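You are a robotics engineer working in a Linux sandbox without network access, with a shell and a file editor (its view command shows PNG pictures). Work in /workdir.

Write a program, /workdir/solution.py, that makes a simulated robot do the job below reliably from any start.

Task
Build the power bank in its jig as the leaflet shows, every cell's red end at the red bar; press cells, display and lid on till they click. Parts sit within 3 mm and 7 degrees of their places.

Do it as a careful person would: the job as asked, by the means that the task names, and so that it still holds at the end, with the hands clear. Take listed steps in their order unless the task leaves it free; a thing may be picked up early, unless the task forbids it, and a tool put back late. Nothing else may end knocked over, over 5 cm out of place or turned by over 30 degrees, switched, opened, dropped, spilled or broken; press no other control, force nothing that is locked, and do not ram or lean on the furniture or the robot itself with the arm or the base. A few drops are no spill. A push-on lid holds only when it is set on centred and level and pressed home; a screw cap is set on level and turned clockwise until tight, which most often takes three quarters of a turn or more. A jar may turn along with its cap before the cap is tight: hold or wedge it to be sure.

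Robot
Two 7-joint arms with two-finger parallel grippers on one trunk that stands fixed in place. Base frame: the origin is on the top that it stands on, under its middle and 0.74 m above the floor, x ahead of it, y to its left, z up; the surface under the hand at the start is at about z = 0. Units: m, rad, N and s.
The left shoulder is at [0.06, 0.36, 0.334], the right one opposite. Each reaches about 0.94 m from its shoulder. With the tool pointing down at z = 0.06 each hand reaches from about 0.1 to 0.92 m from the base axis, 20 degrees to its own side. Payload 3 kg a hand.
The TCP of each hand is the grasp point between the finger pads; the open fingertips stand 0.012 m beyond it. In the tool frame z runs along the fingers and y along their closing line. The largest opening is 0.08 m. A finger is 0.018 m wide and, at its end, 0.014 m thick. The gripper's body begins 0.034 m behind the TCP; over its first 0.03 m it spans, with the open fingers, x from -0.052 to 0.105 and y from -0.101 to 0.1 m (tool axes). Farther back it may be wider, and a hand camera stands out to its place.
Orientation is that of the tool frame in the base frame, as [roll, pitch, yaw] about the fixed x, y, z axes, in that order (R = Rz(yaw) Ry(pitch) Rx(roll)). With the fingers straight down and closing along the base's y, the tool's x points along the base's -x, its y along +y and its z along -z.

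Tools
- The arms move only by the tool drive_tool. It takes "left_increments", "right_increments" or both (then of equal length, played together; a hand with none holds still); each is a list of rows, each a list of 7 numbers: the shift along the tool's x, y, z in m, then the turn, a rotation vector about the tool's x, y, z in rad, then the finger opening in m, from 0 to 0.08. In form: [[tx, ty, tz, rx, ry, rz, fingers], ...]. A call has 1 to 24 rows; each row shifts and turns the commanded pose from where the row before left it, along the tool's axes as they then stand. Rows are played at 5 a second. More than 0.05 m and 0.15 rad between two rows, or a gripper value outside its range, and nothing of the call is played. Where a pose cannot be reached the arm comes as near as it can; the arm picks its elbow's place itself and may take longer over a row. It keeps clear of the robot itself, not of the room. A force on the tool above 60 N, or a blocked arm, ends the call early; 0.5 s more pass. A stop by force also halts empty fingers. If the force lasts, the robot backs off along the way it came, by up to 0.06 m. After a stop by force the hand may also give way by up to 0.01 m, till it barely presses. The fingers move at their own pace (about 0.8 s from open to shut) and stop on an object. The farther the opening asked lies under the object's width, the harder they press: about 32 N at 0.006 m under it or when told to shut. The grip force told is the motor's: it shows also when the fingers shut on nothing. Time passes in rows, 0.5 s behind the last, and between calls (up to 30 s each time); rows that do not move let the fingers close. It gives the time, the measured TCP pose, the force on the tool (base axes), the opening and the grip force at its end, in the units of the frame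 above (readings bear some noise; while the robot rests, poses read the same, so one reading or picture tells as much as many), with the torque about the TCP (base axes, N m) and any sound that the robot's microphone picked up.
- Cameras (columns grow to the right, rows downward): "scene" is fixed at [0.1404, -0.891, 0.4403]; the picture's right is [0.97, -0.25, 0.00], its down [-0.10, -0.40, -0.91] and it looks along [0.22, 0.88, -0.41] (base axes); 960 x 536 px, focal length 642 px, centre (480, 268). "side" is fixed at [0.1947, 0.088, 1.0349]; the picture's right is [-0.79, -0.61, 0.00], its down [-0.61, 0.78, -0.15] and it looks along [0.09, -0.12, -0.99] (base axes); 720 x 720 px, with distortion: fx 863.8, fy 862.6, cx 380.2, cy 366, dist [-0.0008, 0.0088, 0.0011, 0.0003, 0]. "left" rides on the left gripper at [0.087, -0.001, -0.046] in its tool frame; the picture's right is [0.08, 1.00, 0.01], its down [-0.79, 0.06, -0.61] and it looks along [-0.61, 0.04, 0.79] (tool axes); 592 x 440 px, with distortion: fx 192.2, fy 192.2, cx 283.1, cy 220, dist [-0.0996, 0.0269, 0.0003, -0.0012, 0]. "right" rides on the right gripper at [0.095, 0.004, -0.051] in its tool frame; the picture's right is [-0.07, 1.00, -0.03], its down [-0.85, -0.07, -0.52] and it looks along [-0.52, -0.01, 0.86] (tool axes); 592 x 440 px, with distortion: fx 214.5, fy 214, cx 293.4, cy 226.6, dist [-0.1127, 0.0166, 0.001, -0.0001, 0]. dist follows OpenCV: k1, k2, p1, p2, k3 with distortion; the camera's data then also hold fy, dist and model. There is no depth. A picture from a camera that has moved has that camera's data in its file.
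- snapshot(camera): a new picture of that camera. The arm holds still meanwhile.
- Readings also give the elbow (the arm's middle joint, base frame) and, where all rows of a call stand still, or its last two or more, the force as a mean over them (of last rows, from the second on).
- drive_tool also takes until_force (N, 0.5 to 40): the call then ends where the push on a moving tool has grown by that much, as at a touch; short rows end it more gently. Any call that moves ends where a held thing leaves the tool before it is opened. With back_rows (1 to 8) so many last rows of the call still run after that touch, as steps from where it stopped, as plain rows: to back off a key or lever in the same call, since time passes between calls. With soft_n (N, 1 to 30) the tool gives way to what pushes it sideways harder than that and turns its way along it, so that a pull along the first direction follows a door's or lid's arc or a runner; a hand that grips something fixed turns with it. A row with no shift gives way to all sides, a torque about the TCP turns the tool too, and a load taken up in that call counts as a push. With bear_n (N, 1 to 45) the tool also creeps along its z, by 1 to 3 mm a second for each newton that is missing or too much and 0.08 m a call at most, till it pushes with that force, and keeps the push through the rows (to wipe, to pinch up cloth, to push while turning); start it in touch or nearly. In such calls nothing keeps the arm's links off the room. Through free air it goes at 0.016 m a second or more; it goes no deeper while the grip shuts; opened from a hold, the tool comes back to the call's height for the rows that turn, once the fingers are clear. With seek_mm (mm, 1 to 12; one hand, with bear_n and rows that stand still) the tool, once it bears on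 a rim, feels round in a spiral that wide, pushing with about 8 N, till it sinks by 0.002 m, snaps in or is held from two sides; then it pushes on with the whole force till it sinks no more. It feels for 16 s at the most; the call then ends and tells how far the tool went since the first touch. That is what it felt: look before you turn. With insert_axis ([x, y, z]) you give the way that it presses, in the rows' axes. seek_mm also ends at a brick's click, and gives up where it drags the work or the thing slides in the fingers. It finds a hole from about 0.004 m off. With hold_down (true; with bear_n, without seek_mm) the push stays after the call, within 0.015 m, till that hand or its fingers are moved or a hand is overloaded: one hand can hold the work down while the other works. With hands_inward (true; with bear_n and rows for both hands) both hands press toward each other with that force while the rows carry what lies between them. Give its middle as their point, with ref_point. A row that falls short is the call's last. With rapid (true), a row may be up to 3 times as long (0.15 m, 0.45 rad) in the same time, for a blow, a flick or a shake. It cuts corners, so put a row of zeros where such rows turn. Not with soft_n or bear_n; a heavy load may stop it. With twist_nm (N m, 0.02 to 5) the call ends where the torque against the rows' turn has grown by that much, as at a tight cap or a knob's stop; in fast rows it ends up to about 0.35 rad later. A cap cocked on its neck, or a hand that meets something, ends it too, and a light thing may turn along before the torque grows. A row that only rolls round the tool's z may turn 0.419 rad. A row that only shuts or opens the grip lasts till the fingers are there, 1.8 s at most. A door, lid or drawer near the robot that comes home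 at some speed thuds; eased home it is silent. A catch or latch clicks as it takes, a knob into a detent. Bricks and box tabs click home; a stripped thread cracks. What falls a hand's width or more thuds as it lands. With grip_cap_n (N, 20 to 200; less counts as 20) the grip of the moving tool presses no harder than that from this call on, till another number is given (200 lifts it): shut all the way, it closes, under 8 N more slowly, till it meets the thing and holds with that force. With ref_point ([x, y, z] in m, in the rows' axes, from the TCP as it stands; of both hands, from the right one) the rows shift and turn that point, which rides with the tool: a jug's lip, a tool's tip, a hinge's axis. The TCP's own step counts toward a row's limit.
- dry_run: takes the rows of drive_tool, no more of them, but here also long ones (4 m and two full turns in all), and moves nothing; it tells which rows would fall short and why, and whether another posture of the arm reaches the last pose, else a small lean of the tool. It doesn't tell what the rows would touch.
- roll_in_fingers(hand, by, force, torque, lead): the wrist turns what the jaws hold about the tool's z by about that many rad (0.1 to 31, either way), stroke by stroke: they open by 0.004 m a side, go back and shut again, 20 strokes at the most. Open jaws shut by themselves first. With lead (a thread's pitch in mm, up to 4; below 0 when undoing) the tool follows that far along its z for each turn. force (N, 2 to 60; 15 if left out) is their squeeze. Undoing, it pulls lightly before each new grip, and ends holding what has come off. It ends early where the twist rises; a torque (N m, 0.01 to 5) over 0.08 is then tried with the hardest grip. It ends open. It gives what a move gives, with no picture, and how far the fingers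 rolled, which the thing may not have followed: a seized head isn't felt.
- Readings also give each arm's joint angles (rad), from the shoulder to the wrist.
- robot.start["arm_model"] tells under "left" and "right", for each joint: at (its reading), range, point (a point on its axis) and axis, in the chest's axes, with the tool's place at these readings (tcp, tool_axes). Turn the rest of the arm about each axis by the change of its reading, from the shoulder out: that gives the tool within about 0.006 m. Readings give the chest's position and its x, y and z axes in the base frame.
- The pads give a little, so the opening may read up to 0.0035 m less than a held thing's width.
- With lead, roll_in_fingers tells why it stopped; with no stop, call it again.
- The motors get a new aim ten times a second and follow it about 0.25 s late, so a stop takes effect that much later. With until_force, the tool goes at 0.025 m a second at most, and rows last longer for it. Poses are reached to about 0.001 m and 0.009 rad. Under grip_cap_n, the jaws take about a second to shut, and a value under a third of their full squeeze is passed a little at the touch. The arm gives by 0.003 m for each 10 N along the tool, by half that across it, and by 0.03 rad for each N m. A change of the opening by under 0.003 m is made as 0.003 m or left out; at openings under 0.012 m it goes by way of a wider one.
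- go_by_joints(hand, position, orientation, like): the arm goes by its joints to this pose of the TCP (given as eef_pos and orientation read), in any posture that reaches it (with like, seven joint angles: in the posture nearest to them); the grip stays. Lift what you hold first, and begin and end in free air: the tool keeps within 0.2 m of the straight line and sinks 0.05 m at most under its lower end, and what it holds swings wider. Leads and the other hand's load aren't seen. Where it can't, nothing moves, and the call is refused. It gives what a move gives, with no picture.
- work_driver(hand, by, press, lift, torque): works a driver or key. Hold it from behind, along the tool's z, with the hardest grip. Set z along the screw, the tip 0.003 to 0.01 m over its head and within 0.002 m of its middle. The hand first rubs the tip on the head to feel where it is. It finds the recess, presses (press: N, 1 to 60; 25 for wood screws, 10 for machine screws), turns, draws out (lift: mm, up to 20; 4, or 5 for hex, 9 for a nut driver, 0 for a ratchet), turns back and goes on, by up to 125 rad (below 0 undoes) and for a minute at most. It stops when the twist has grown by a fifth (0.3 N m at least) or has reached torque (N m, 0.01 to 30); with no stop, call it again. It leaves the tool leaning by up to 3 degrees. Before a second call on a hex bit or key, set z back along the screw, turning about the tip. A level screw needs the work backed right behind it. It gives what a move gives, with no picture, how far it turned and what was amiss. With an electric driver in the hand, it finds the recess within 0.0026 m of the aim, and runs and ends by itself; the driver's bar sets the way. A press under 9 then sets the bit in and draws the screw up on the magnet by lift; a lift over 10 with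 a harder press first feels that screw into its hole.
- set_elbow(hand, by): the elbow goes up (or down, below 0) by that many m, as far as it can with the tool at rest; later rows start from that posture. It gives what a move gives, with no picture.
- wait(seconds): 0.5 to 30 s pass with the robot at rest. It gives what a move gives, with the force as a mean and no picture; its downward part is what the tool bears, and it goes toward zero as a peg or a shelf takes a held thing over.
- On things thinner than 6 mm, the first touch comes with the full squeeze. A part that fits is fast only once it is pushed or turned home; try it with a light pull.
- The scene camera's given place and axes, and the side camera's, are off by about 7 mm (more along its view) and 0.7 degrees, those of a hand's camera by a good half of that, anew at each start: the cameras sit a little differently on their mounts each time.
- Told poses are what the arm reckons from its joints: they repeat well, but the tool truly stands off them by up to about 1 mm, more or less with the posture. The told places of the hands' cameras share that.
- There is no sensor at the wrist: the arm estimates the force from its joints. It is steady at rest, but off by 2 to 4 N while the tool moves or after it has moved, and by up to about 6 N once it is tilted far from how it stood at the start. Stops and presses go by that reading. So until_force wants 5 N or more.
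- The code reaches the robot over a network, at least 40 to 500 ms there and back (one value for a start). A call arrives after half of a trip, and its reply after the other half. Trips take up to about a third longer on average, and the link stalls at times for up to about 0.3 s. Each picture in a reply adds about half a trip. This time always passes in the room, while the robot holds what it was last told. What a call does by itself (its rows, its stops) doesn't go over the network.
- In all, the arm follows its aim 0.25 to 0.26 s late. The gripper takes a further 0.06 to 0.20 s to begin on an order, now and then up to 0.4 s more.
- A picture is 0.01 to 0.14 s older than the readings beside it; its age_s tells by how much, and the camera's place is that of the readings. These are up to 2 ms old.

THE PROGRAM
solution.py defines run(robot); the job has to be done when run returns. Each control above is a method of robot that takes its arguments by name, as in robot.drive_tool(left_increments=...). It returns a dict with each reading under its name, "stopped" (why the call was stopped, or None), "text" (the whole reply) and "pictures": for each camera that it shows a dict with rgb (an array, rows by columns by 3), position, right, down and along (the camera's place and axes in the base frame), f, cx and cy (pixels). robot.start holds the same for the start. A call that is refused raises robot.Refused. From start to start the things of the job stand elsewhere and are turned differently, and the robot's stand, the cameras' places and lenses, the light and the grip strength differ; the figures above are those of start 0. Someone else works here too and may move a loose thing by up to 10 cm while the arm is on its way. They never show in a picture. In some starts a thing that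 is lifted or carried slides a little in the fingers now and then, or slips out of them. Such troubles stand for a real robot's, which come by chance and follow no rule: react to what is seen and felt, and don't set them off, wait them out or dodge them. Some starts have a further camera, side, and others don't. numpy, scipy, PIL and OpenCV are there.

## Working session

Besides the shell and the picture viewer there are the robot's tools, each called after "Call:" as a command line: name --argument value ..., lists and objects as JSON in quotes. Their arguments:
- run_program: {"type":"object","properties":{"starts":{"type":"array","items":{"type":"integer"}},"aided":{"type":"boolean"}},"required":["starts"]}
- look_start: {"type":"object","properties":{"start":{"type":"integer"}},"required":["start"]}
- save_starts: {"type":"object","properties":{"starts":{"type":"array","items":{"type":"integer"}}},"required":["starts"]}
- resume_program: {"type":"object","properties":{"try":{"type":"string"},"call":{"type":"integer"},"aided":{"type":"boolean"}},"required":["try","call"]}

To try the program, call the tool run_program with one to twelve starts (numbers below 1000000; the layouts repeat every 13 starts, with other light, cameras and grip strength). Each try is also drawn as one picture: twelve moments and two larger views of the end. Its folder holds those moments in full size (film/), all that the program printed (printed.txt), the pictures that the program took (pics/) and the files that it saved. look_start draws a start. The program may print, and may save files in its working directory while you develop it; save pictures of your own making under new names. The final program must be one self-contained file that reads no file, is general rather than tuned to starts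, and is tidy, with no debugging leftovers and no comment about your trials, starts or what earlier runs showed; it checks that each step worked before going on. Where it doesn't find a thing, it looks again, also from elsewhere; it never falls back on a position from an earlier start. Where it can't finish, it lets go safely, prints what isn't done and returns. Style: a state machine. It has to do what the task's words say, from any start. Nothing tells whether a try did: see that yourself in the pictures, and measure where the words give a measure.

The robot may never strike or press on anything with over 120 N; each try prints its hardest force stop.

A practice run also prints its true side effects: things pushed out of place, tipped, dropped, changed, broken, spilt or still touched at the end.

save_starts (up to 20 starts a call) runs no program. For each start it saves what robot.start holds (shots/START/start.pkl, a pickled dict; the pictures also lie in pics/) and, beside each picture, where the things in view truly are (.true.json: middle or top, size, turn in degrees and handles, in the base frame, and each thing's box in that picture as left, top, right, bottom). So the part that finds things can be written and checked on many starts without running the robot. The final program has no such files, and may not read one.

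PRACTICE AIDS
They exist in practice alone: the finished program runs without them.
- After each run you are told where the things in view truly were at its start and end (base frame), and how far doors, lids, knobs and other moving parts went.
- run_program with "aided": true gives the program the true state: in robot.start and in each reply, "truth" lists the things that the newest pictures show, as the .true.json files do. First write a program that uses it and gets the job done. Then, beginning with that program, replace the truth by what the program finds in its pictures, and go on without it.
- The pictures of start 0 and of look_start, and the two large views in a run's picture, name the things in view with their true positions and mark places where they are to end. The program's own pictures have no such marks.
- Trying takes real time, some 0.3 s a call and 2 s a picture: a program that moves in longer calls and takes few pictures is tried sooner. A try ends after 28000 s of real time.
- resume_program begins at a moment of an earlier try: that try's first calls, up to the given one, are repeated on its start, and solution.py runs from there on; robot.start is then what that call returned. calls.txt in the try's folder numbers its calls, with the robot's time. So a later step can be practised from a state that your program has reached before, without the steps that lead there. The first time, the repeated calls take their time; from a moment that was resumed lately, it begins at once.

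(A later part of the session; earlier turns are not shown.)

```bash
cd /workdir && ls && wc src/*.py && cat mk.sh && cat src/g_job.py
```

```text
dev
mk.sh
pics
runs
shots
solution.py
src
start0
tab.py
v
    74    246   1799 src/a_head.py
   396   2493  17746 src/b_shapes.py
   439   2842  22900 src/c_vision.py
   288   2043  15869 src/d_find.py
   189   1008   8965 src/e_arm.py
   382   3181  23291 src/f_bench.py
   636   3622  32718 src/g_job.py
  2404  15435 123288 total
#!/bin/bash
# ./mk.sh [until] [resume state file]   -> dev solution;   ./mk.sh final -> clean solution
cd /workdir
if [ "$1" = final ]; then cat src/*.py > solution.py; else cat src/*.py dev/hook.py > solution.py; echo "UNTIL=${1:-99}; RESUME='$2'" >> solution.py; [ -n "$3" ] && cat $3 >> solution.py; fi
python -c "exec(open('solution.py').read())" && wc -l solution.py


# ------------------------------------------------------------------------------------------- the job

# Places of the camera for the left hand (x, y, yaw, pitch); those of the right hand mirror them.
OVERVIEW = [(370, 370, 0, 0.45), (370, 210, 0, 0.45), (370, 50, 0, 0.45), (220, 20, -0.9, 0.45),
            (200, 130, -0.6, 0.55), (300, 250, 0, 0.58), (300, 380, 0, 0.58)]
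ORBIT = [(0.5, 0), (0.5, 0.5), (-0.5, 0.5), (-0.5, 0), (-1.5, 0), (-1.5, 0.5), (-2.5, 0.3), (-2.5, 0)]
CLOSE_UP = [(0, -50), (0, 50), (1, 40), (1, -30), (2, -50), (2, 50)]    # quarter turns, place along the jig
OVERVIEW_HEIGHT = 260
HEIGHTS = (70, 140, 230, 330)   # at which a hand may cross the bench
NEAR = np.array([0.1, 0.1, 0.1, 3])     # poses whose columns differ by less count as one
# Where a part is tried in its seat, one place after another.
PECKS = [(0, 0), (0, -0.7), (0, 0.7), (0.7, 0), (-0.7, 0), (0.7, -0.7), (-0.7, 0.7), (0.7, 0.7), (-0.7, -0.7),
         (0, -1.6), (0, 1.6), (1.6, 0), (-1.6, 0)]
HOVER = 7       # how far short of a part the fingertips stop for a last look
STAND_OFF = 100     # from where a hand comes straight at a part that the other one holds
FIRMEST = 46    # N
PATIENCE = 40   # fresh starts and setbacks that one step may take


def squared(hold, grip, scale):
    """A part's pose in tool axes once the pads have turned it square and pushed it to the middle."""
    across = hold[:3, :3] @ grip.across
    pivot = carry(hold, scale * np.array(grip.at) + 3 * grip.side)
    return pose(pivot * (1, 0, 1), turn_between(across, np.sign(across[1]) * Y)) @ pose(-pivot) @ hold


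def nearest_same(kind, target, to):
    """Of the poses that leave a part as it is at the target, the one that is turned least from another."""
    if kind in ("cell", *ROUND):
        axis = 1 if kind == "cell" else 2
        return nudged(to, np.r_[target[:3, 3] - to[:3, 3], turn_between(to[:3, axis], target[:3, axis])])
    return min((target @ same for same in SAME.get(kind, SPINS[:1])), key=lambda T: np.linalg.norm(difference(T, to)[3:]))


class Job:
    """The state machine: each state is a method that returns the next one."""

    def __init__(self, robot):
        self.robot = robot
        self.arms = [Arm(robot, name) for name in ("right", "left")]
        self.bench = Bench(self.arms)
        self.steps = list(STEPS)
        self.part = self.move = self.hold = self.aside = self.lost = None
        self.effort = self.pecks = self.presses = self.mishaps = 0
        self.felt_home = self.looked_under = False
        self.tried = []

    def run(self):
        state = self.start
        while state:
            try:
                state = state()
            except (Setback, self.robot.Refused, ValueError, IndexError) as trouble:
                print(f"Setback: {trouble}")
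                self.effort += 1
                last = state in (self.give_up, self.finish)
                state = None if last else self.recover if self.effort < PATIENCE else self.give_up

    # Getting about

    def arc(self, start, goal, height, outward):
        """Stops from one pose to another at some height: straight up and across, or out along the fingers and round."""
        legs = []
        for end in (start, goal):
            away = -end[:3, 2] if outward and end[2, 2] < -0.3 else Z
            free = pose(away / away[2] * max(0, self.bench.level + HEIGHTS[0] - end[2, 3])) @ end
            ahead = np.clip(440 - backed(free, WRIST_BACK)[0, 3], 0, outward)
            legs.append([end, free, pose((ahead, 0, max(0, self.bench.level + height - free[2, 3]))) @ free])
        return legs[0][1:] + legs[1][::-1]

    def room_for(self, arm):
        """A function that tells how clear of everything the hand and what it holds are at a pose."""
        points = hand_points(arm.opening)
        held = self.part if self.hold is not None and arm is self.arm else None
        if held:
            points = np.r_[points, carry(self.hold, skin(held.scale * held.shape.solids, 8))]
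        hands = [hand_at(other.aim, other.gap) for other in self.arms if other is not arm]
        return lambda tool: self.bench.clearance(carry(tool, points), held, hands)

    def clear_arcs(self, arm, start, goal):
        """The lowest arc of each kind that is clear of everything, the least cramped first."""
        def cramp(outward):
            stops = self.arc(start, goal, HEIGHTS[0], outward)
            return round(arm.cramp(stops[:1] + arm.between(stops[0], stops[1:-1], 60, 0.5)) / 5)

        room = self.room_for(arm)
        for outward in sorted((0, 170, 70), key=cramp):
            for height in HEIGHTS:
                stops = self.arc(start, goal, height, outward)
                needed = min(8, room(stops[0]) - 1)
                if all(room(tool) > needed for tool in arm.between(stops[0], stops[1:-1], 30, 0.25)):
                    yield stops
                    break

    def way(self, arm, goal, then=None):
        """Stops that take the hand to a pose from which it can go on to another; None if there are none."""
        for stops in self.clear_arcs(arm, arm.aim, goal):
            if any(arm.reaches(*stops, *onward) for onward in ([()] if then is None else self.clear_arcs(arm, goal, then))):
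                return stops
        return None

    def go(self, goal, arm=None, **options):
        arm = arm or self.arm
        if not (stops := self.way(arm, goal)):
            self.unwind(arm)
        if not (stops := stops or self.way(arm, goal)):
            raise Setback(f"the {arm.name} hand has no clear way")
        arm.drive(*stops[:-1], *arm.between(stops[-2], [goal], 8)[-5:], stride=45 if self.hold is None else 30, **options)
        if np.linalg.norm(difference(arm.pose, goal) * (1, 1, 1, 100, 100, 100)) > 2.5:
            arm.aim = arm.pose
            arm.drive(goal, **options)

    def park(self, arm):
        place = tool_pose((370, 460 * arm.side, 380), -arm.side * np.pi / 2)
        if np.linalg.norm(difference(arm.aim, place)) > 5:
            if arm.twisted:
                self.unwind(arm)
            self.go(place, arm)

    def unwind(self, arm):
        """Brings an arm back to its plain posture, by its joints, once the hand has risen clear."""
        room = self.room_for(arm)
        for _ in range(16):
            clear = all(room(arm.tool_at(joints)) > 8 for joints in arm.back_to_plain(0.05))
            if clear and arm.take_postures(arm.back_to_plain(0.2)[1:]):
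                return
            arm.feel(pose(25 * unit((330, 200 * arm.side, 450) - arm.aim[:3, 3])) @ arm.aim, until_force=2 * TOUCH)

    def use(self, arm):
        self.park(self.arms[arm is self.arms[0]])
        self.arm = arm
        if arm.twisted:
            self.unwind(arm)

    def look_from(self, eye, yaw, pitch, target=None):
        """A picture from a place, or from as near to it as the hand gets with the target in sight."""
        arm = self.arm
        inward = unit((300 * X - eye) * (1, 1, 0))
        tools = [arm.eye_at(eye + higher * Z + aside * inward, yaw + turn, pitch)
                 for higher, aside, turn in itertools.product((0, 50, 120), (0, 40, 80, 140, 220), (0, 0.8, -0.8, 1.6, -1.6))]
        for tool in sorted(tools, key=lambda tool: target is not None and not arm.sees(tool, target)):
            if arm.strain(tool) < 1 and not arm.cramped(tool) and self.bench.clearance(carry(tool, hand_points(WIDEST))) > 8:
                if stops := self.way(arm, tool):
                    arm.drive(*stops, rest=1)
                    return arm.look()
        raise Setback("no place to look from")

    def look_round(self, place, yaw):
        """Pictures of a place from both sides."""
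        side = carry(pose(turn=yaw * Z), 70 * Y)
        eyes = [np.r_[place[:2], self.bench.level + 145] + way * side for way in (1, -1)]
        eyes.sort(key=lambda eye: np.linalg.norm(eye - self.arm.aim[:3, 3]))
        return [self.look_from(eye, yaw, 0.4, place) for eye in eyes]

    def look_over(self, place, radius, height, pitch):
        """Pictures of a place from four sides, by the nearer hand."""
        self.use(max(self.arms, key=lambda arm: arm.side * place[1] + 100 * (arm is self.arm)))
        return [self.look_from(place + (*aside, height), self.arm.easy_yaw(place), pitch, place) for aside in circle(radius)[::3]]

    # What the states share

    @property
    def step(self):
        return self.steps[0]

    @property
    def base(self):
        return next(thing for thing in self.bench.parts if thing.kind == self.step.base)

    @property
    def seat(self):
        if self.aside is not None:
            return self.aside
        return self.base.pose @ pose(self.bench.scale * np.array(self.step.at))

    @property
    def seated_tool(self):
        """The tool's pose when the part that it holds is in its seat."""
        return nearest_same(self.part.kind, self.seat, self.move.place @ self.hold) @ inverse(self.hold)

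    @property
    def yaw(self):
        return self.arm.coordinates(self.arm.aim)[6]

    def overview(self, arm):
        """Pictures of the arm's half of the bench, from other places at each new attempt."""
        self.use(arm)
        shift = np.r_[circle(30)[5 * self.effort % 12], -40] if self.bench.jig else 0
        return [self.look_from(np.array([x, y * arm.side, OVERVIEW_HEIGHT]) + shift, yaw * arm.side, pitch)
                for x, y, yaw, pitch in OVERVIEW]

    def refit_assembly(self, views):
        """The shell has some play in the jig and takes the other parts along; the board has some of its own."""
        for thing in self.bench.built:
            if thing.kind in ("shell", "board"):
                before = thing.pose
                fit(thing, views, stiffness((0.3, 0.3, 0.01), (1e-4, 1e-4, 0.005)), others=self.bench.parts, reaches=(2, 1.5, 1.5))
                for other in self.bench.built[1:] if thing.kind == "shell" else ():
                    other.pose = thing.pose @ inverse(before) @ other.pose

    def sight(self, part, views, span):
        """Fits a resting part to fresh pictures. Tells whether they, and the newest above all, bear it out."""
        others, expected, rated = self.bench.parts, part.pose, []
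        for reach, count in ((span, 5), (3.5 * span, 10)):
            part.pose = expected
            slide(part, views, lattice((reach, count), (reach, count), (span / 2, 1), (0, 0), (0, 0), (span / 80, 1)), others)
            if span > 1:
                fit(part, views, stiffness((3, 3, 3), (0.1, 0.1, 0.1)), others=others, reaches=(3, 2))
                slide_lengthwise(part, views, others)
            fit(part, views, stiffness((3, 3, 3), (0.1, 0.1, 0.1)), others=others, reaches=(3, 2, 1.5))
            part.pose = levelled(part)
            fit(part, views, stiffness((3, 3, 3), (1e-4, 1e-4, 0.1)), others=others, reaches=(1.5, 1.5))
            rated.append((min(agreement(part, views, others)[0], 2 * agreement(part, views[-1:], others)[0]), part.pose))
            if rated[0][0] > 0.65:
                break
        share, part.pose = rated[-1] if rated[-1][0] > rated[0][0] + 0.1 else rated[0]
        part.pose = self.bench.rested(part)
        return share > 0.4

    def mind_ends(self, views):
        part = self.part
        if part.kind in ROUND and ends_mistaken(part, views):
            part.pose = part.turned(np.pi * X).pose
            part.shape = (SHAPES if part.upright else FALLEN_SHAPES)[part.kind]
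            raise Setback(f"the {part.kind} is the other way up")

    def trace(self, lost, views, within):
        """Adds a lost part to the loose ones, if the pictures show it and a close look bears that out."""
        bench = self.bench
        for _ in range(3):
            found = bench.missing(lost.kind) and bench.find_stray(lost, views, within)
            if not found:
                return
            if sure := bench.find_stray(found, self.look_over(found.middle, 55, 105, 0.1), 25):
                return bench.loose.append(sure)
            bench.doubted += [found] * STRIKES

    def off_seat(self, part):
        """How far a part's corners are from their places, sideways and upward."""
        off = part.corners() - part.at(nearest_same(part.kind, self.seat, part.pose)).corners()
        return np.linalg.norm(off[:, :2], axis=1).max(), off[:, 2].max()

    def in_seat(self, part):
        sideways, upward = self.off_seat(part)
        return sideways < 2.5 and upward < (9 if part.kind == "cell" else 3.5 if part.kind in PRESSES else 2.2)

    def moves(self, part):
        if part.fallen and self.aside is None:
            return rescues(self.bench, self.arms, part, self.seat)
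        return moves(self.bench, self.arms, part, self.seat, LEANS if self.aside is None else ROUGH_LEANS)

    def choose_move(self, choices):
        """Picks the best of these ways to move the part that hasn't just gone wrong. Tells whether there is one."""
        for move in choices:
            if not any(move.arm is old.arm and np.allclose(move.pick / NEAR, old.pick / NEAR, atol=1) for old in self.tried):
                self.use(move.arm)
                if self.way(move.arm, backed(move.pick, bite(self.part, move.grip) + HOVER), then=move.place):
                    self.move = move
                    self.tried.append(move)
                    return True
        return False

    def measure_hold(self):
        """Looks at the part in the fingers. A small one counts as slid only once it has touched too soon."""
        if not self.holding():
            raise Setback(f"the {self.part.kind} isn't in the fingers")
        view = self.arm.look()
        steady, slid = (self.part.at(view.tool @ self.hold) for _ in range(2))
        axes, lever = view.tool[:3, :3], slid.pose[:3, 3] - carry(view.tool, (TIP - 3) * Z)
        fit(steady, [view], stiffness((0.4, 0.3, 0.01), (1e-4, 1e-4, 0.01), axes), reaches=(1.5, 1.5))
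        slide(slid, [view], np.array([np.r_[np.cross(turn * axes[:, 1], lever) - (down + 2) * Z, turn * axes[:, 1]]
                                      for down, turn in lattice((6, 12), (min(0.2, 10 / slid.radius), 8))]))
        fit(slid, [view], stiffness((0.4, 0.3, 1), (1e-4, 0.03, 0.01), axes), reaches=(2, 1.5, 1.5))
        plain = agreement(slid, [view])[0] > max(agreement(steady, [view])[0] + 0.2, 0.45)
< truncated lines 303-365 >
...rt
        return Setback(f"the {self.part.kind} {why}")

    # The states

    def start(self):
        for arm in self.arms:
            x, y, z = arm.aim[:3, 3]
            arm.drive(raised(arm.aim, max(0, 330 - z)), tool_pose((410, y, 340)), opening=WIDEST)
        return self.survey

    def survey(self):
        bench, views, rigs = self.bench, [], [arm.rig for arm in self.arms]
        for arm in self.arms:
            views += self.overview(arm)
            for yaw, pitch in ORBIT:
                arm.drive(arm.eye_at(310 * X, yaw * arm.side, pitch, 240), rest=1)
                views.append(arm.look())
            balance_colours(arm.rig, views)
        calibrate_by_landmarks(views, rigs)
        bench.plan = Plan(views, bench.level + 10)
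        bench.find_fixtures(bench.plan)
        bench.loose = []
        bench.find_jig(bench.plan)
        if not bench.jig:
            raise Setback("the jig isn't in sight")
        calibrate_by_edges([bench.jig], views, rigs)
        bench.measure()
        bench.find_parts(bench.plan)
        for arm in self.arms[::-1]:
            self.use(arm)
            for quarters, along in CLOSE_UP:
                tool = tool_pose(bench.jig.place((along, 0, 62)), heading(bench.jig.pose[:3, 1]) - arm.side * quarters * np.pi / 2)
                views.append(self.look_from(carry(tool, arm.rig.camera[:3, 3]), arm.coordinates(tool)[6], 0))
        calibrate_by_edges([thing for thing in bench.parts if thing.kind in ("jig", "shell", "lid", "board")], views, rigs)
        bench.measure()
        for thing in bench.parts:
            thing.pose = levelled(thing)
        return self.next_step

    def next_step(self):
        bench, self.aside, self.felt_home = self.bench, None, False
        self.effort += 1
        if not self.steps or self.effort > PATIENCE:
            return self.give_up if self.steps else self.finish
        wanted = [thing for thing in bench.loose if thing.kind == self.step.kind]
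        if self.lost or not wanted:
            return self.search if self.lost else self.search_widely
        for self.part in filter(self.in_seat, wanted):
            if self.presses < 2:
                return self.check
        for self.part in bench.in_the_way(wanted[0].at(self.seat)):
            if self.part not in wanted:
                return self.make_room
            wanted = [self.part]
        for self.part in sorted(wanted, key=lambda thing: next((move.cost for move in self.moves(thing)), 99)):
            if self.choose_move(self.moves(self.part)):
                return self.approach
        return self.make_room

    def make_room(self):
        """Lays a part that is in the way or hard to grip on a free place; else a thing that crowds it; else drags it out."""
        bench, wanted, seat = self.bench, self.part, self.seat

        def suits(thing):
            tools = [(move.arm, thing.pose @ inverse(self.part.pose) @ move.pick) for move in picks]
            reached = any(arm.strain(tool) < 0.7 and bench.clearance(carry(tool, HAND_SKIN)) > 1 for arm, tool in tools)
            onward = rescues(bench, self.arms, thing, seat) if thing.fallen else moves(bench, self.arms, thing, seat, LEANS[:3])
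            return reached and (thing.kind != self.step.kind or thing.leans or any(onward))

        gaps = {thing: thing.distances(wanted.corners()).min() for thing in bench.loose if thing.kind in STABLE or thing.fallen}
        for self.part in sorted(gaps, key=lambda thing: (thing is not wanted, gaps[thing])):
            picks = gaps[self.part] < 35 and list(itertools.islice(moves(bench, self.arms, self.part, None, ROUGH_LEANS), 10))
            for self.aside in itertools.islice(bench.free_places(self.part, suits), 6 if picks else 0):
                if self.choose_move(self.moves(self.part)):
                    return self.approach
        self.part, self.aside = wanted, None
        if wanted in gaps and self.choose_move(drags(bench, self.arms, wanted)):
            return self.approach
        self.tried, self.presses = [], 0
        raise self.lose("lies where no hand gets at it")

    def search(self):
        """Looks for a lost part round the place where it was last seen."""
        bench, lost, self.lost = self.bench, self.lost, None
        views = self.look_over(np.r_[lost.middle[:2], bench.level], 75, 200, 0.4)
        bench.forget_moved(views)
        self.trace(lost, views, 190)
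        bench.find_parts(Plan(views, bench.level + 10))
        return self.search_widely if bench.missing(self.step.kind) else self.next_step

    def search_widely(self):
        """Looks for a missing part all over the bench. One that hasn't been seen at all may lie under the lid."""
        bench, kind = self.bench, self.step.kind
        bench.plan = Plan([view for arm in self.arms for view in self.overview(arm)], bench.level + 10)
        bench.loose = [thing for thing in bench.loose if agreement(thing, bench.plan.views, bench.parts)[0] > 0.25]
        bench.find_parts(bench.plan)
        lid = next((thing for thing in bench.loose if thing.kind == "lid" and not self.looked_under), None)
        seen = self.part is not None and self.part.kind == kind
        if seen or not lid:
            self.trace(self.part if seen else Thing(kind, raised(self.seat, 50), bench.scale), bench.plan.views, np.inf)
        if any(thing.kind == kind for thing in bench.loose):
            return self.next_step
        if lid:
            self.part = lid
            return self.make_room
        bench.doubted, bench.earlier, self.looked_under = [], [], False
        raise Setback(f"no {kind} is in sight")

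    def approach(self):
        arm, part, planned = self.arm, self.part, self.part.pose

        def confirmed_pick(span):
            expected = part.at(part.pose)
            if not self.sight(part, views, span):
                self.bench.doubted += [expected] * 2
                raise self.lose()
            return nearest_same(part.kind, part.pose, planned) @ inverse(planned) @ self.move.pick

        views = self.look_round(part.middle, arm.coordinates(self.move.pick)[6])
        back = bite(part, self.move.grip) + HOVER
        self.go(backed(confirmed_pick(4), back), opening=opening_for(self.move.grip, part.scale), rest=2)
        if not self.width:
            return self.drag
        views.append(arm.look())
        self.move = self.move._replace(pick=confirmed_pick(1))
        self.mind_ends(views)
        arm.home_in(backed(self.move.pick, back - 3), [TIP * Z], 0.8)
        return self.grasp

    def drag(self):
        arm, move = self.arm, self.move
        arm.feel(backed(arm.aim, -10), stride=1.5, until_force=TOUCH)
        pressed = raised(arm.aim, -2)
        arm.feel(pressed, pose(difference(move.place, pressed)[:3] * (1, 1, 0)) @ pressed, stride=3, until_force=4 * TOUCH)
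        arm.drive(raised(arm.aim, 20), stride=5)
        self.lose()
        return self.next_step

    def grasp(self):
        arm, part, move = self.arm, self.part, self.move
        depth = bite(part, move.grip)
        arm.feel(backed(move.pick, min(0, depth - 2)), stride=min(3, depth + 0.5), until_force=TOUCH + 2)
        if np.linalg.norm(difference(arm.pose, move.pick)[:3]) > 2:
            raise self.lose("has something beside it that the fingers met")
        arm.drive(opening=0, rest=2)
        tool = arm.look().tool
        self.hold = squared(nearest_same(part.kind, inverse(tool) @ part.pose, move.hold), move.grip, part.scale)
        if not self.holding():
            raise Setback(f"the fingers didn't close on the {part.kind}")
        self.pecks = self.presses = self.mishaps = 0
        arm.drive(raised(arm.aim, 16), stride=4)
        return self.bring

    def bring(self):
        if self.part.fallen and self.aside is None:
            return self.hand_over
        self.go(raised(self.seated_tool, self.step.entry + 15 if self.aside is None else 20), rest=1)
        self.measure_hold()
        return self.insert if self.aside is None else self.lay_aside

    def hand_over(self):
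        """A part that had fallen over is held out to the other hand, which takes it by its top."""
        giver, part = self.arm, self.part
        taker = leaver = self.arms[giver is self.arms[0]]
        self.go(self.move.place, rest=2)
        self.measure_hold()
        try:
            for move in takeovers(self.bench, taker, part, self.seat, self.move._replace(place=giver.pose)):
                if (stops := self.way(taker, backed(move.pick, STAND_OFF))) and taker.reaches(*stops, move.pick):
                    self.hold = self.take_over(move, hand_at(giver.pose, giver.gap))
                    self.arm, self.move, part.shape, leaver = taker, move, SHAPES[part.kind], giver
                    return self.bring
            raise Setback(f"the other hand doesn't get at the {part.kind}")
        finally:
            leaver.feel(opening=leaver.gap + 3 * LET_GO, rest=2)
            leaver.feel(backed(leaver.aim, 10), backed(leaver.aim, STAND_OFF), stride=15)
            self.park(leaver)

    def lay_aside(self):
        """Sets the part down. The fingers open wider round a tiny one, which may cling to a pad."""
        self.arm.drive(raised(self.seated_tool, 6), stride=5)
        self.arm.feel(raised(self.seated_tool, -3), stride=1, until_force=TOUCH)
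        self.let_go(LET_GO if self.part.radius > 20 else 4 * LET_GO)
        if self.part.fallen:
            self.lose()
        elif self.part.kind == "lid" and self.bench.missing(self.step.kind):
            self.lost, self.looked_under = Thing(self.step.kind, self.move.pick @ self.move.hold, self.bench.scale), True
        return self.next_step

    def insert(self):
        """Lowers the part till it touches. If that is too soon, it is lifted and tried a little to one side."""
        arm, part, step = self.arm, self.part, self.step
        tool = pose(self.seat[:3, :2] @ PECKS[self.pecks % len(PECKS)]) @ raised(self.seated_tool, self.move.drop)
        depth = max(step.entry * part.scale - self.move.drop, 0) + 1.5
        over = raised(tool, depth)
        arm.home_in(over, part.at(self.hold).corners(), 0.4)
        for force in (TOUCH, 2 * TOUCH):
            arm.feel(raised(arm.aim, tool[2, 3] - force / TOUCH - arm.aim[2, 3]), stride=1.5, rest=1, until_force=force)
            left = arm.pose[2, 3] - tool[2, 3]
            if left < step.slack or left < 0.55 * depth and (self.pecks > 8 or self.clicked):
                self.let_go()
                part.pose, self.felt_home = nearest_same(part.kind, self.seat, part.pose), left < 2.5
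                return self.press if part.kind in PRESSES else self.check
            if left > 0.55 * depth:
                break
        arm.drive(raised(arm.aim, over[2, 3] - arm.aim[2, 3]), stride=3)
        self.pecks += 1
        if self.pecks % 5 == 0:
            raise Setback(f"the {part.kind} doesn't go in")
        return self.bring

    def press(self):
        """Presses the part till it clicks, if it rests no higher than one that is set on well."""
        arm, part = self.arm, self.part
        self.presses += 1
        for at, gap in PRESSES[part.kind]:
            tool = min((tool_pose(carry(self.seat, part.scale * np.array(at)) + TIP * Z, heading(way * self.seat[:3, 0]))
                        for way in (1, -1)), key=lambda tool: abs(arm.coordinates(tool)[6] - self.yaw) + 9 * (arm.strain(tool) > 1))
            arm.drive(opening=gap, rest=1)
            self.go(raised(tool, 14))
            touched = arm.feel(raised(tool, -5), stride=2, until_force=TOUCH)
            if touched and self.in_seat(part.at(raised(self.seat, arm.pose[2, 3] - tool[2, 3] - 1))):
                self.bear_down()
            left = arm.pose[2, 3] - tool[2, 3]
            arm.drive(raised(tool, max(left, 9)), raised(tool, 25), stride=7)
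            self.felt_home = -2.5 < left < 2.8 and (self.clicked or self.presses > 1 and left < 0.5)
            if self.felt_home and left < 1.3:
                break
        return self.check

    def check(self):
        """Sees whether the part sits in its place. One that was felt to go home needs less proof."""
        part, bench = self.part, self.bench
        self.use(self.arm)
        views = self.look_round((self.seat[:3, 3] + bench.jig.middle) / 2, self.yaw)
        self.refit_assembly(views)
        part.pose = seat = nearest_same(part.kind, self.seat, part.pose)
        fit(part, views, stiffness((0.5, 0.5, 0.3), (0.01, 0.01, 0.01)), others=bench.parts, reaches=(2, 1.5, 1.5))
        sunk = part.kind in ("cell", "port plate")
        if agreement(part, views, bench.parts)[0] < (0.55 if not self.felt_home else 0.15 if sunk else SURE):
            part.pose = raised(seat, 3)
            if not self.sight(part, views, 6):
                raise self.lose()
        if not self.in_seat(part):
            raise self.lose("sits askew")
        if self.effort > 1:
            self.mind_ends(views)
        if part.kind in PRESSES and not self.felt_home:
            return self.press if self.presses < 2 else self.next_step
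        has_play = part.kind in ("shell", "board")
        part.pose = pose((*part.pose[:2, 3], seat[2, 3]), heading(part.pose[:3, 0]) * Z) if has_play else seat
        bench.loose.remove(part)
        bench.built.append(part)
        bench.earlier = views
        self.steps.pop(0)
        self.effort, self.presses, self.tried = 0, 0, []
        for arm in self.arms:
            arm.clicked = False
        return self.next_step

    def recover(self):
        """Gets clear after a setback and finds the state to go on from."""
        arm = self.arm
        if self.hold is not None and not self.holding():
            self.let_go()
            if self.aside is None and self.off_seat(self.part)[0] < 8:
                return self.check
            self.lose()
        arm.feel(raised(arm.aim, 20), stride=5)
        if not self.way(arm, arm.tool_at(PLAIN_POSTURE)):
            self.unwind(arm)
        self.use(arm)
        if self.hold is None:
            return self.next_step if self.bench.loose or self.bench.built else self.survey
        if self.aside is None and self.pecks:
            self.refit_assembly(self.look_round(self.bench.jig.middle, self.yaw))
        self.mishaps += 1
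        if self.mishaps % 3 == 0 and (self.part.kind in STABLE or self.part.fallen):
            self.choose_aside()
        return self.bring

    def give_up(self):
        print("Not done:", ", ".join(step.kind for step in self.steps))
        if self.holding():
            if self.choose_aside():
                self.go(raised(self.seated_tool, 20))
            self.arm.feel(raised(self.arm.aim, self.bench.level + TIP - self.arm.aim[2, 3]), stride=1.5, until_force=TOUCH)
            self.let_go()
        return self.finish

    def finish(self):
        self.park(self.arm)


def run(robot):
    Job(robot).run()
```

```bash
cd /workdir && sed -n 300,368p src/g_job.py
```

```text
        arm, start = self.arm, self.arm.pose
        give = Z + unit((start[:3, 3] - arm.shoulder) * (1, 1, 0)) / 4     # the way in which the arm yields
        for _ in range(20):
            clicked, step = self.clicked, np.clip((FIRMEST - arm.force[2]) / 6, 1.2, 2.5)
            stopped = arm.feel(pose(difference(start, arm.pose)[:3] * (0.5, 0.5, 0) - step * give) @ arm.aim, stride=1.3)
            skids = np.linalg.norm(difference(start, arm.pose)[:2]) > 3
            if stopped or skids or arm.force[2] > (10 if clicked else FIRMEST):
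                return

    def take_over(self, move, hand):
        """Closes the fingers on the part that another hand holds out. Returns the part's pose in their axes."""
        arm, part = move.arm, Thing(self.part.kind, self.part.pose, self.part.scale)
        planned, views = part.pose, []
        self.go(backed(move.pick, STAND_OFF), arm, opening=opening_for(move.grip, part.scale), rest=2)
        for back in (45, 12, 8):
            views.append(arm.look())
            fit(part, views, stiffness((1.2, 1.2, 1.2), (0.015, 0.015, 0.015)), planned, [hand], (3, 2, 1.5))
            pick = nudged(move.pick, difference(part.pose @ inverse(planned) @ move.pick, move.pick) * (1, 1, 1, 0, 0, 0))
            arm.drive(backed(pick, back), stride=12, rest=2)
            arm.aim = arm.pose
        arm.feel(pick, stride=2, until_force=TOUCH + 2)
        arm.drive(opening=0, rest=2)
        if not arm.grips(part.scale * move.grip.width):
            raise Setback(f"the other hand didn't close on the {part.kind}")
        return squared(nearest_same(part.kind, inverse(arm.look().tool) @ part.pose, move.hold), move.grip, part.scale)

    def choose_aside(self):
        """Picks a free place for the part in hand, to lie as it did. Tells whether there is one."""
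        move, self.move = self.move, self.move._replace(place=self.move.pick) if self.part.fallen else self.move
        for self.aside in itertools.islice(self.bench.free_places(self.part.at(self.move.place @ self.hold)), 8):
            room = self.bench.clearance(carry(self.seated_tool, hand_points(self.width + 2 * LET_GO)), self.part)
            if room > 0.5 and self.way(self.arm, raised(self.seated_tool, 20)):
                return True
        self.aside, self.move = None, move
        return False

    def lose(self, why="isn't where it was"):
        """Strikes off the part in hand, so that it is looked for afresh."""
        self.bench.loose = [thing for thing in self.bench.loose if thing is not self.part]
        self.bench.doubted.append(self.part.at(self.part.pose))
        self.lost = self.part
        return Setback(f"the {self.part.kind} {why}")

    # The states

    def start(self):
        for arm in self.arms:
            x, y, z = arm.aim[:3, 3]
            arm.drive(raised(arm.aim, max(0, 330 - z)), tool_pose((410, y, 340)), opening=WIDEST)
        return self.survey

    def survey(self):
        bench, views, rigs = self.bench, [], [arm.rig for arm in self.arms]
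        for arm in self.arms:
            views += self.overview(arm)
            for yaw, pitch in ORBIT:
                arm.drive(arm.eye_at(310 * X, yaw * arm.side, pitch, 240), rest=1)
                views.append(arm.look())
            balance_colours(arm.rig, views)
        calibrate_by_landmarks(views, rigs)
        bench.plan = Plan(views, bench.level + 10)
        bench.find_fixtures(bench.plan)
        bench.loose = []
        bench.find_jig(bench.plan)
        if not bench.jig:
            raise Setback("the jig isn't in sight")
        calibrate_by_edges([bench.jig], views, rigs)
        bench.measure()
        bench.find_parts(bench.plan)
```

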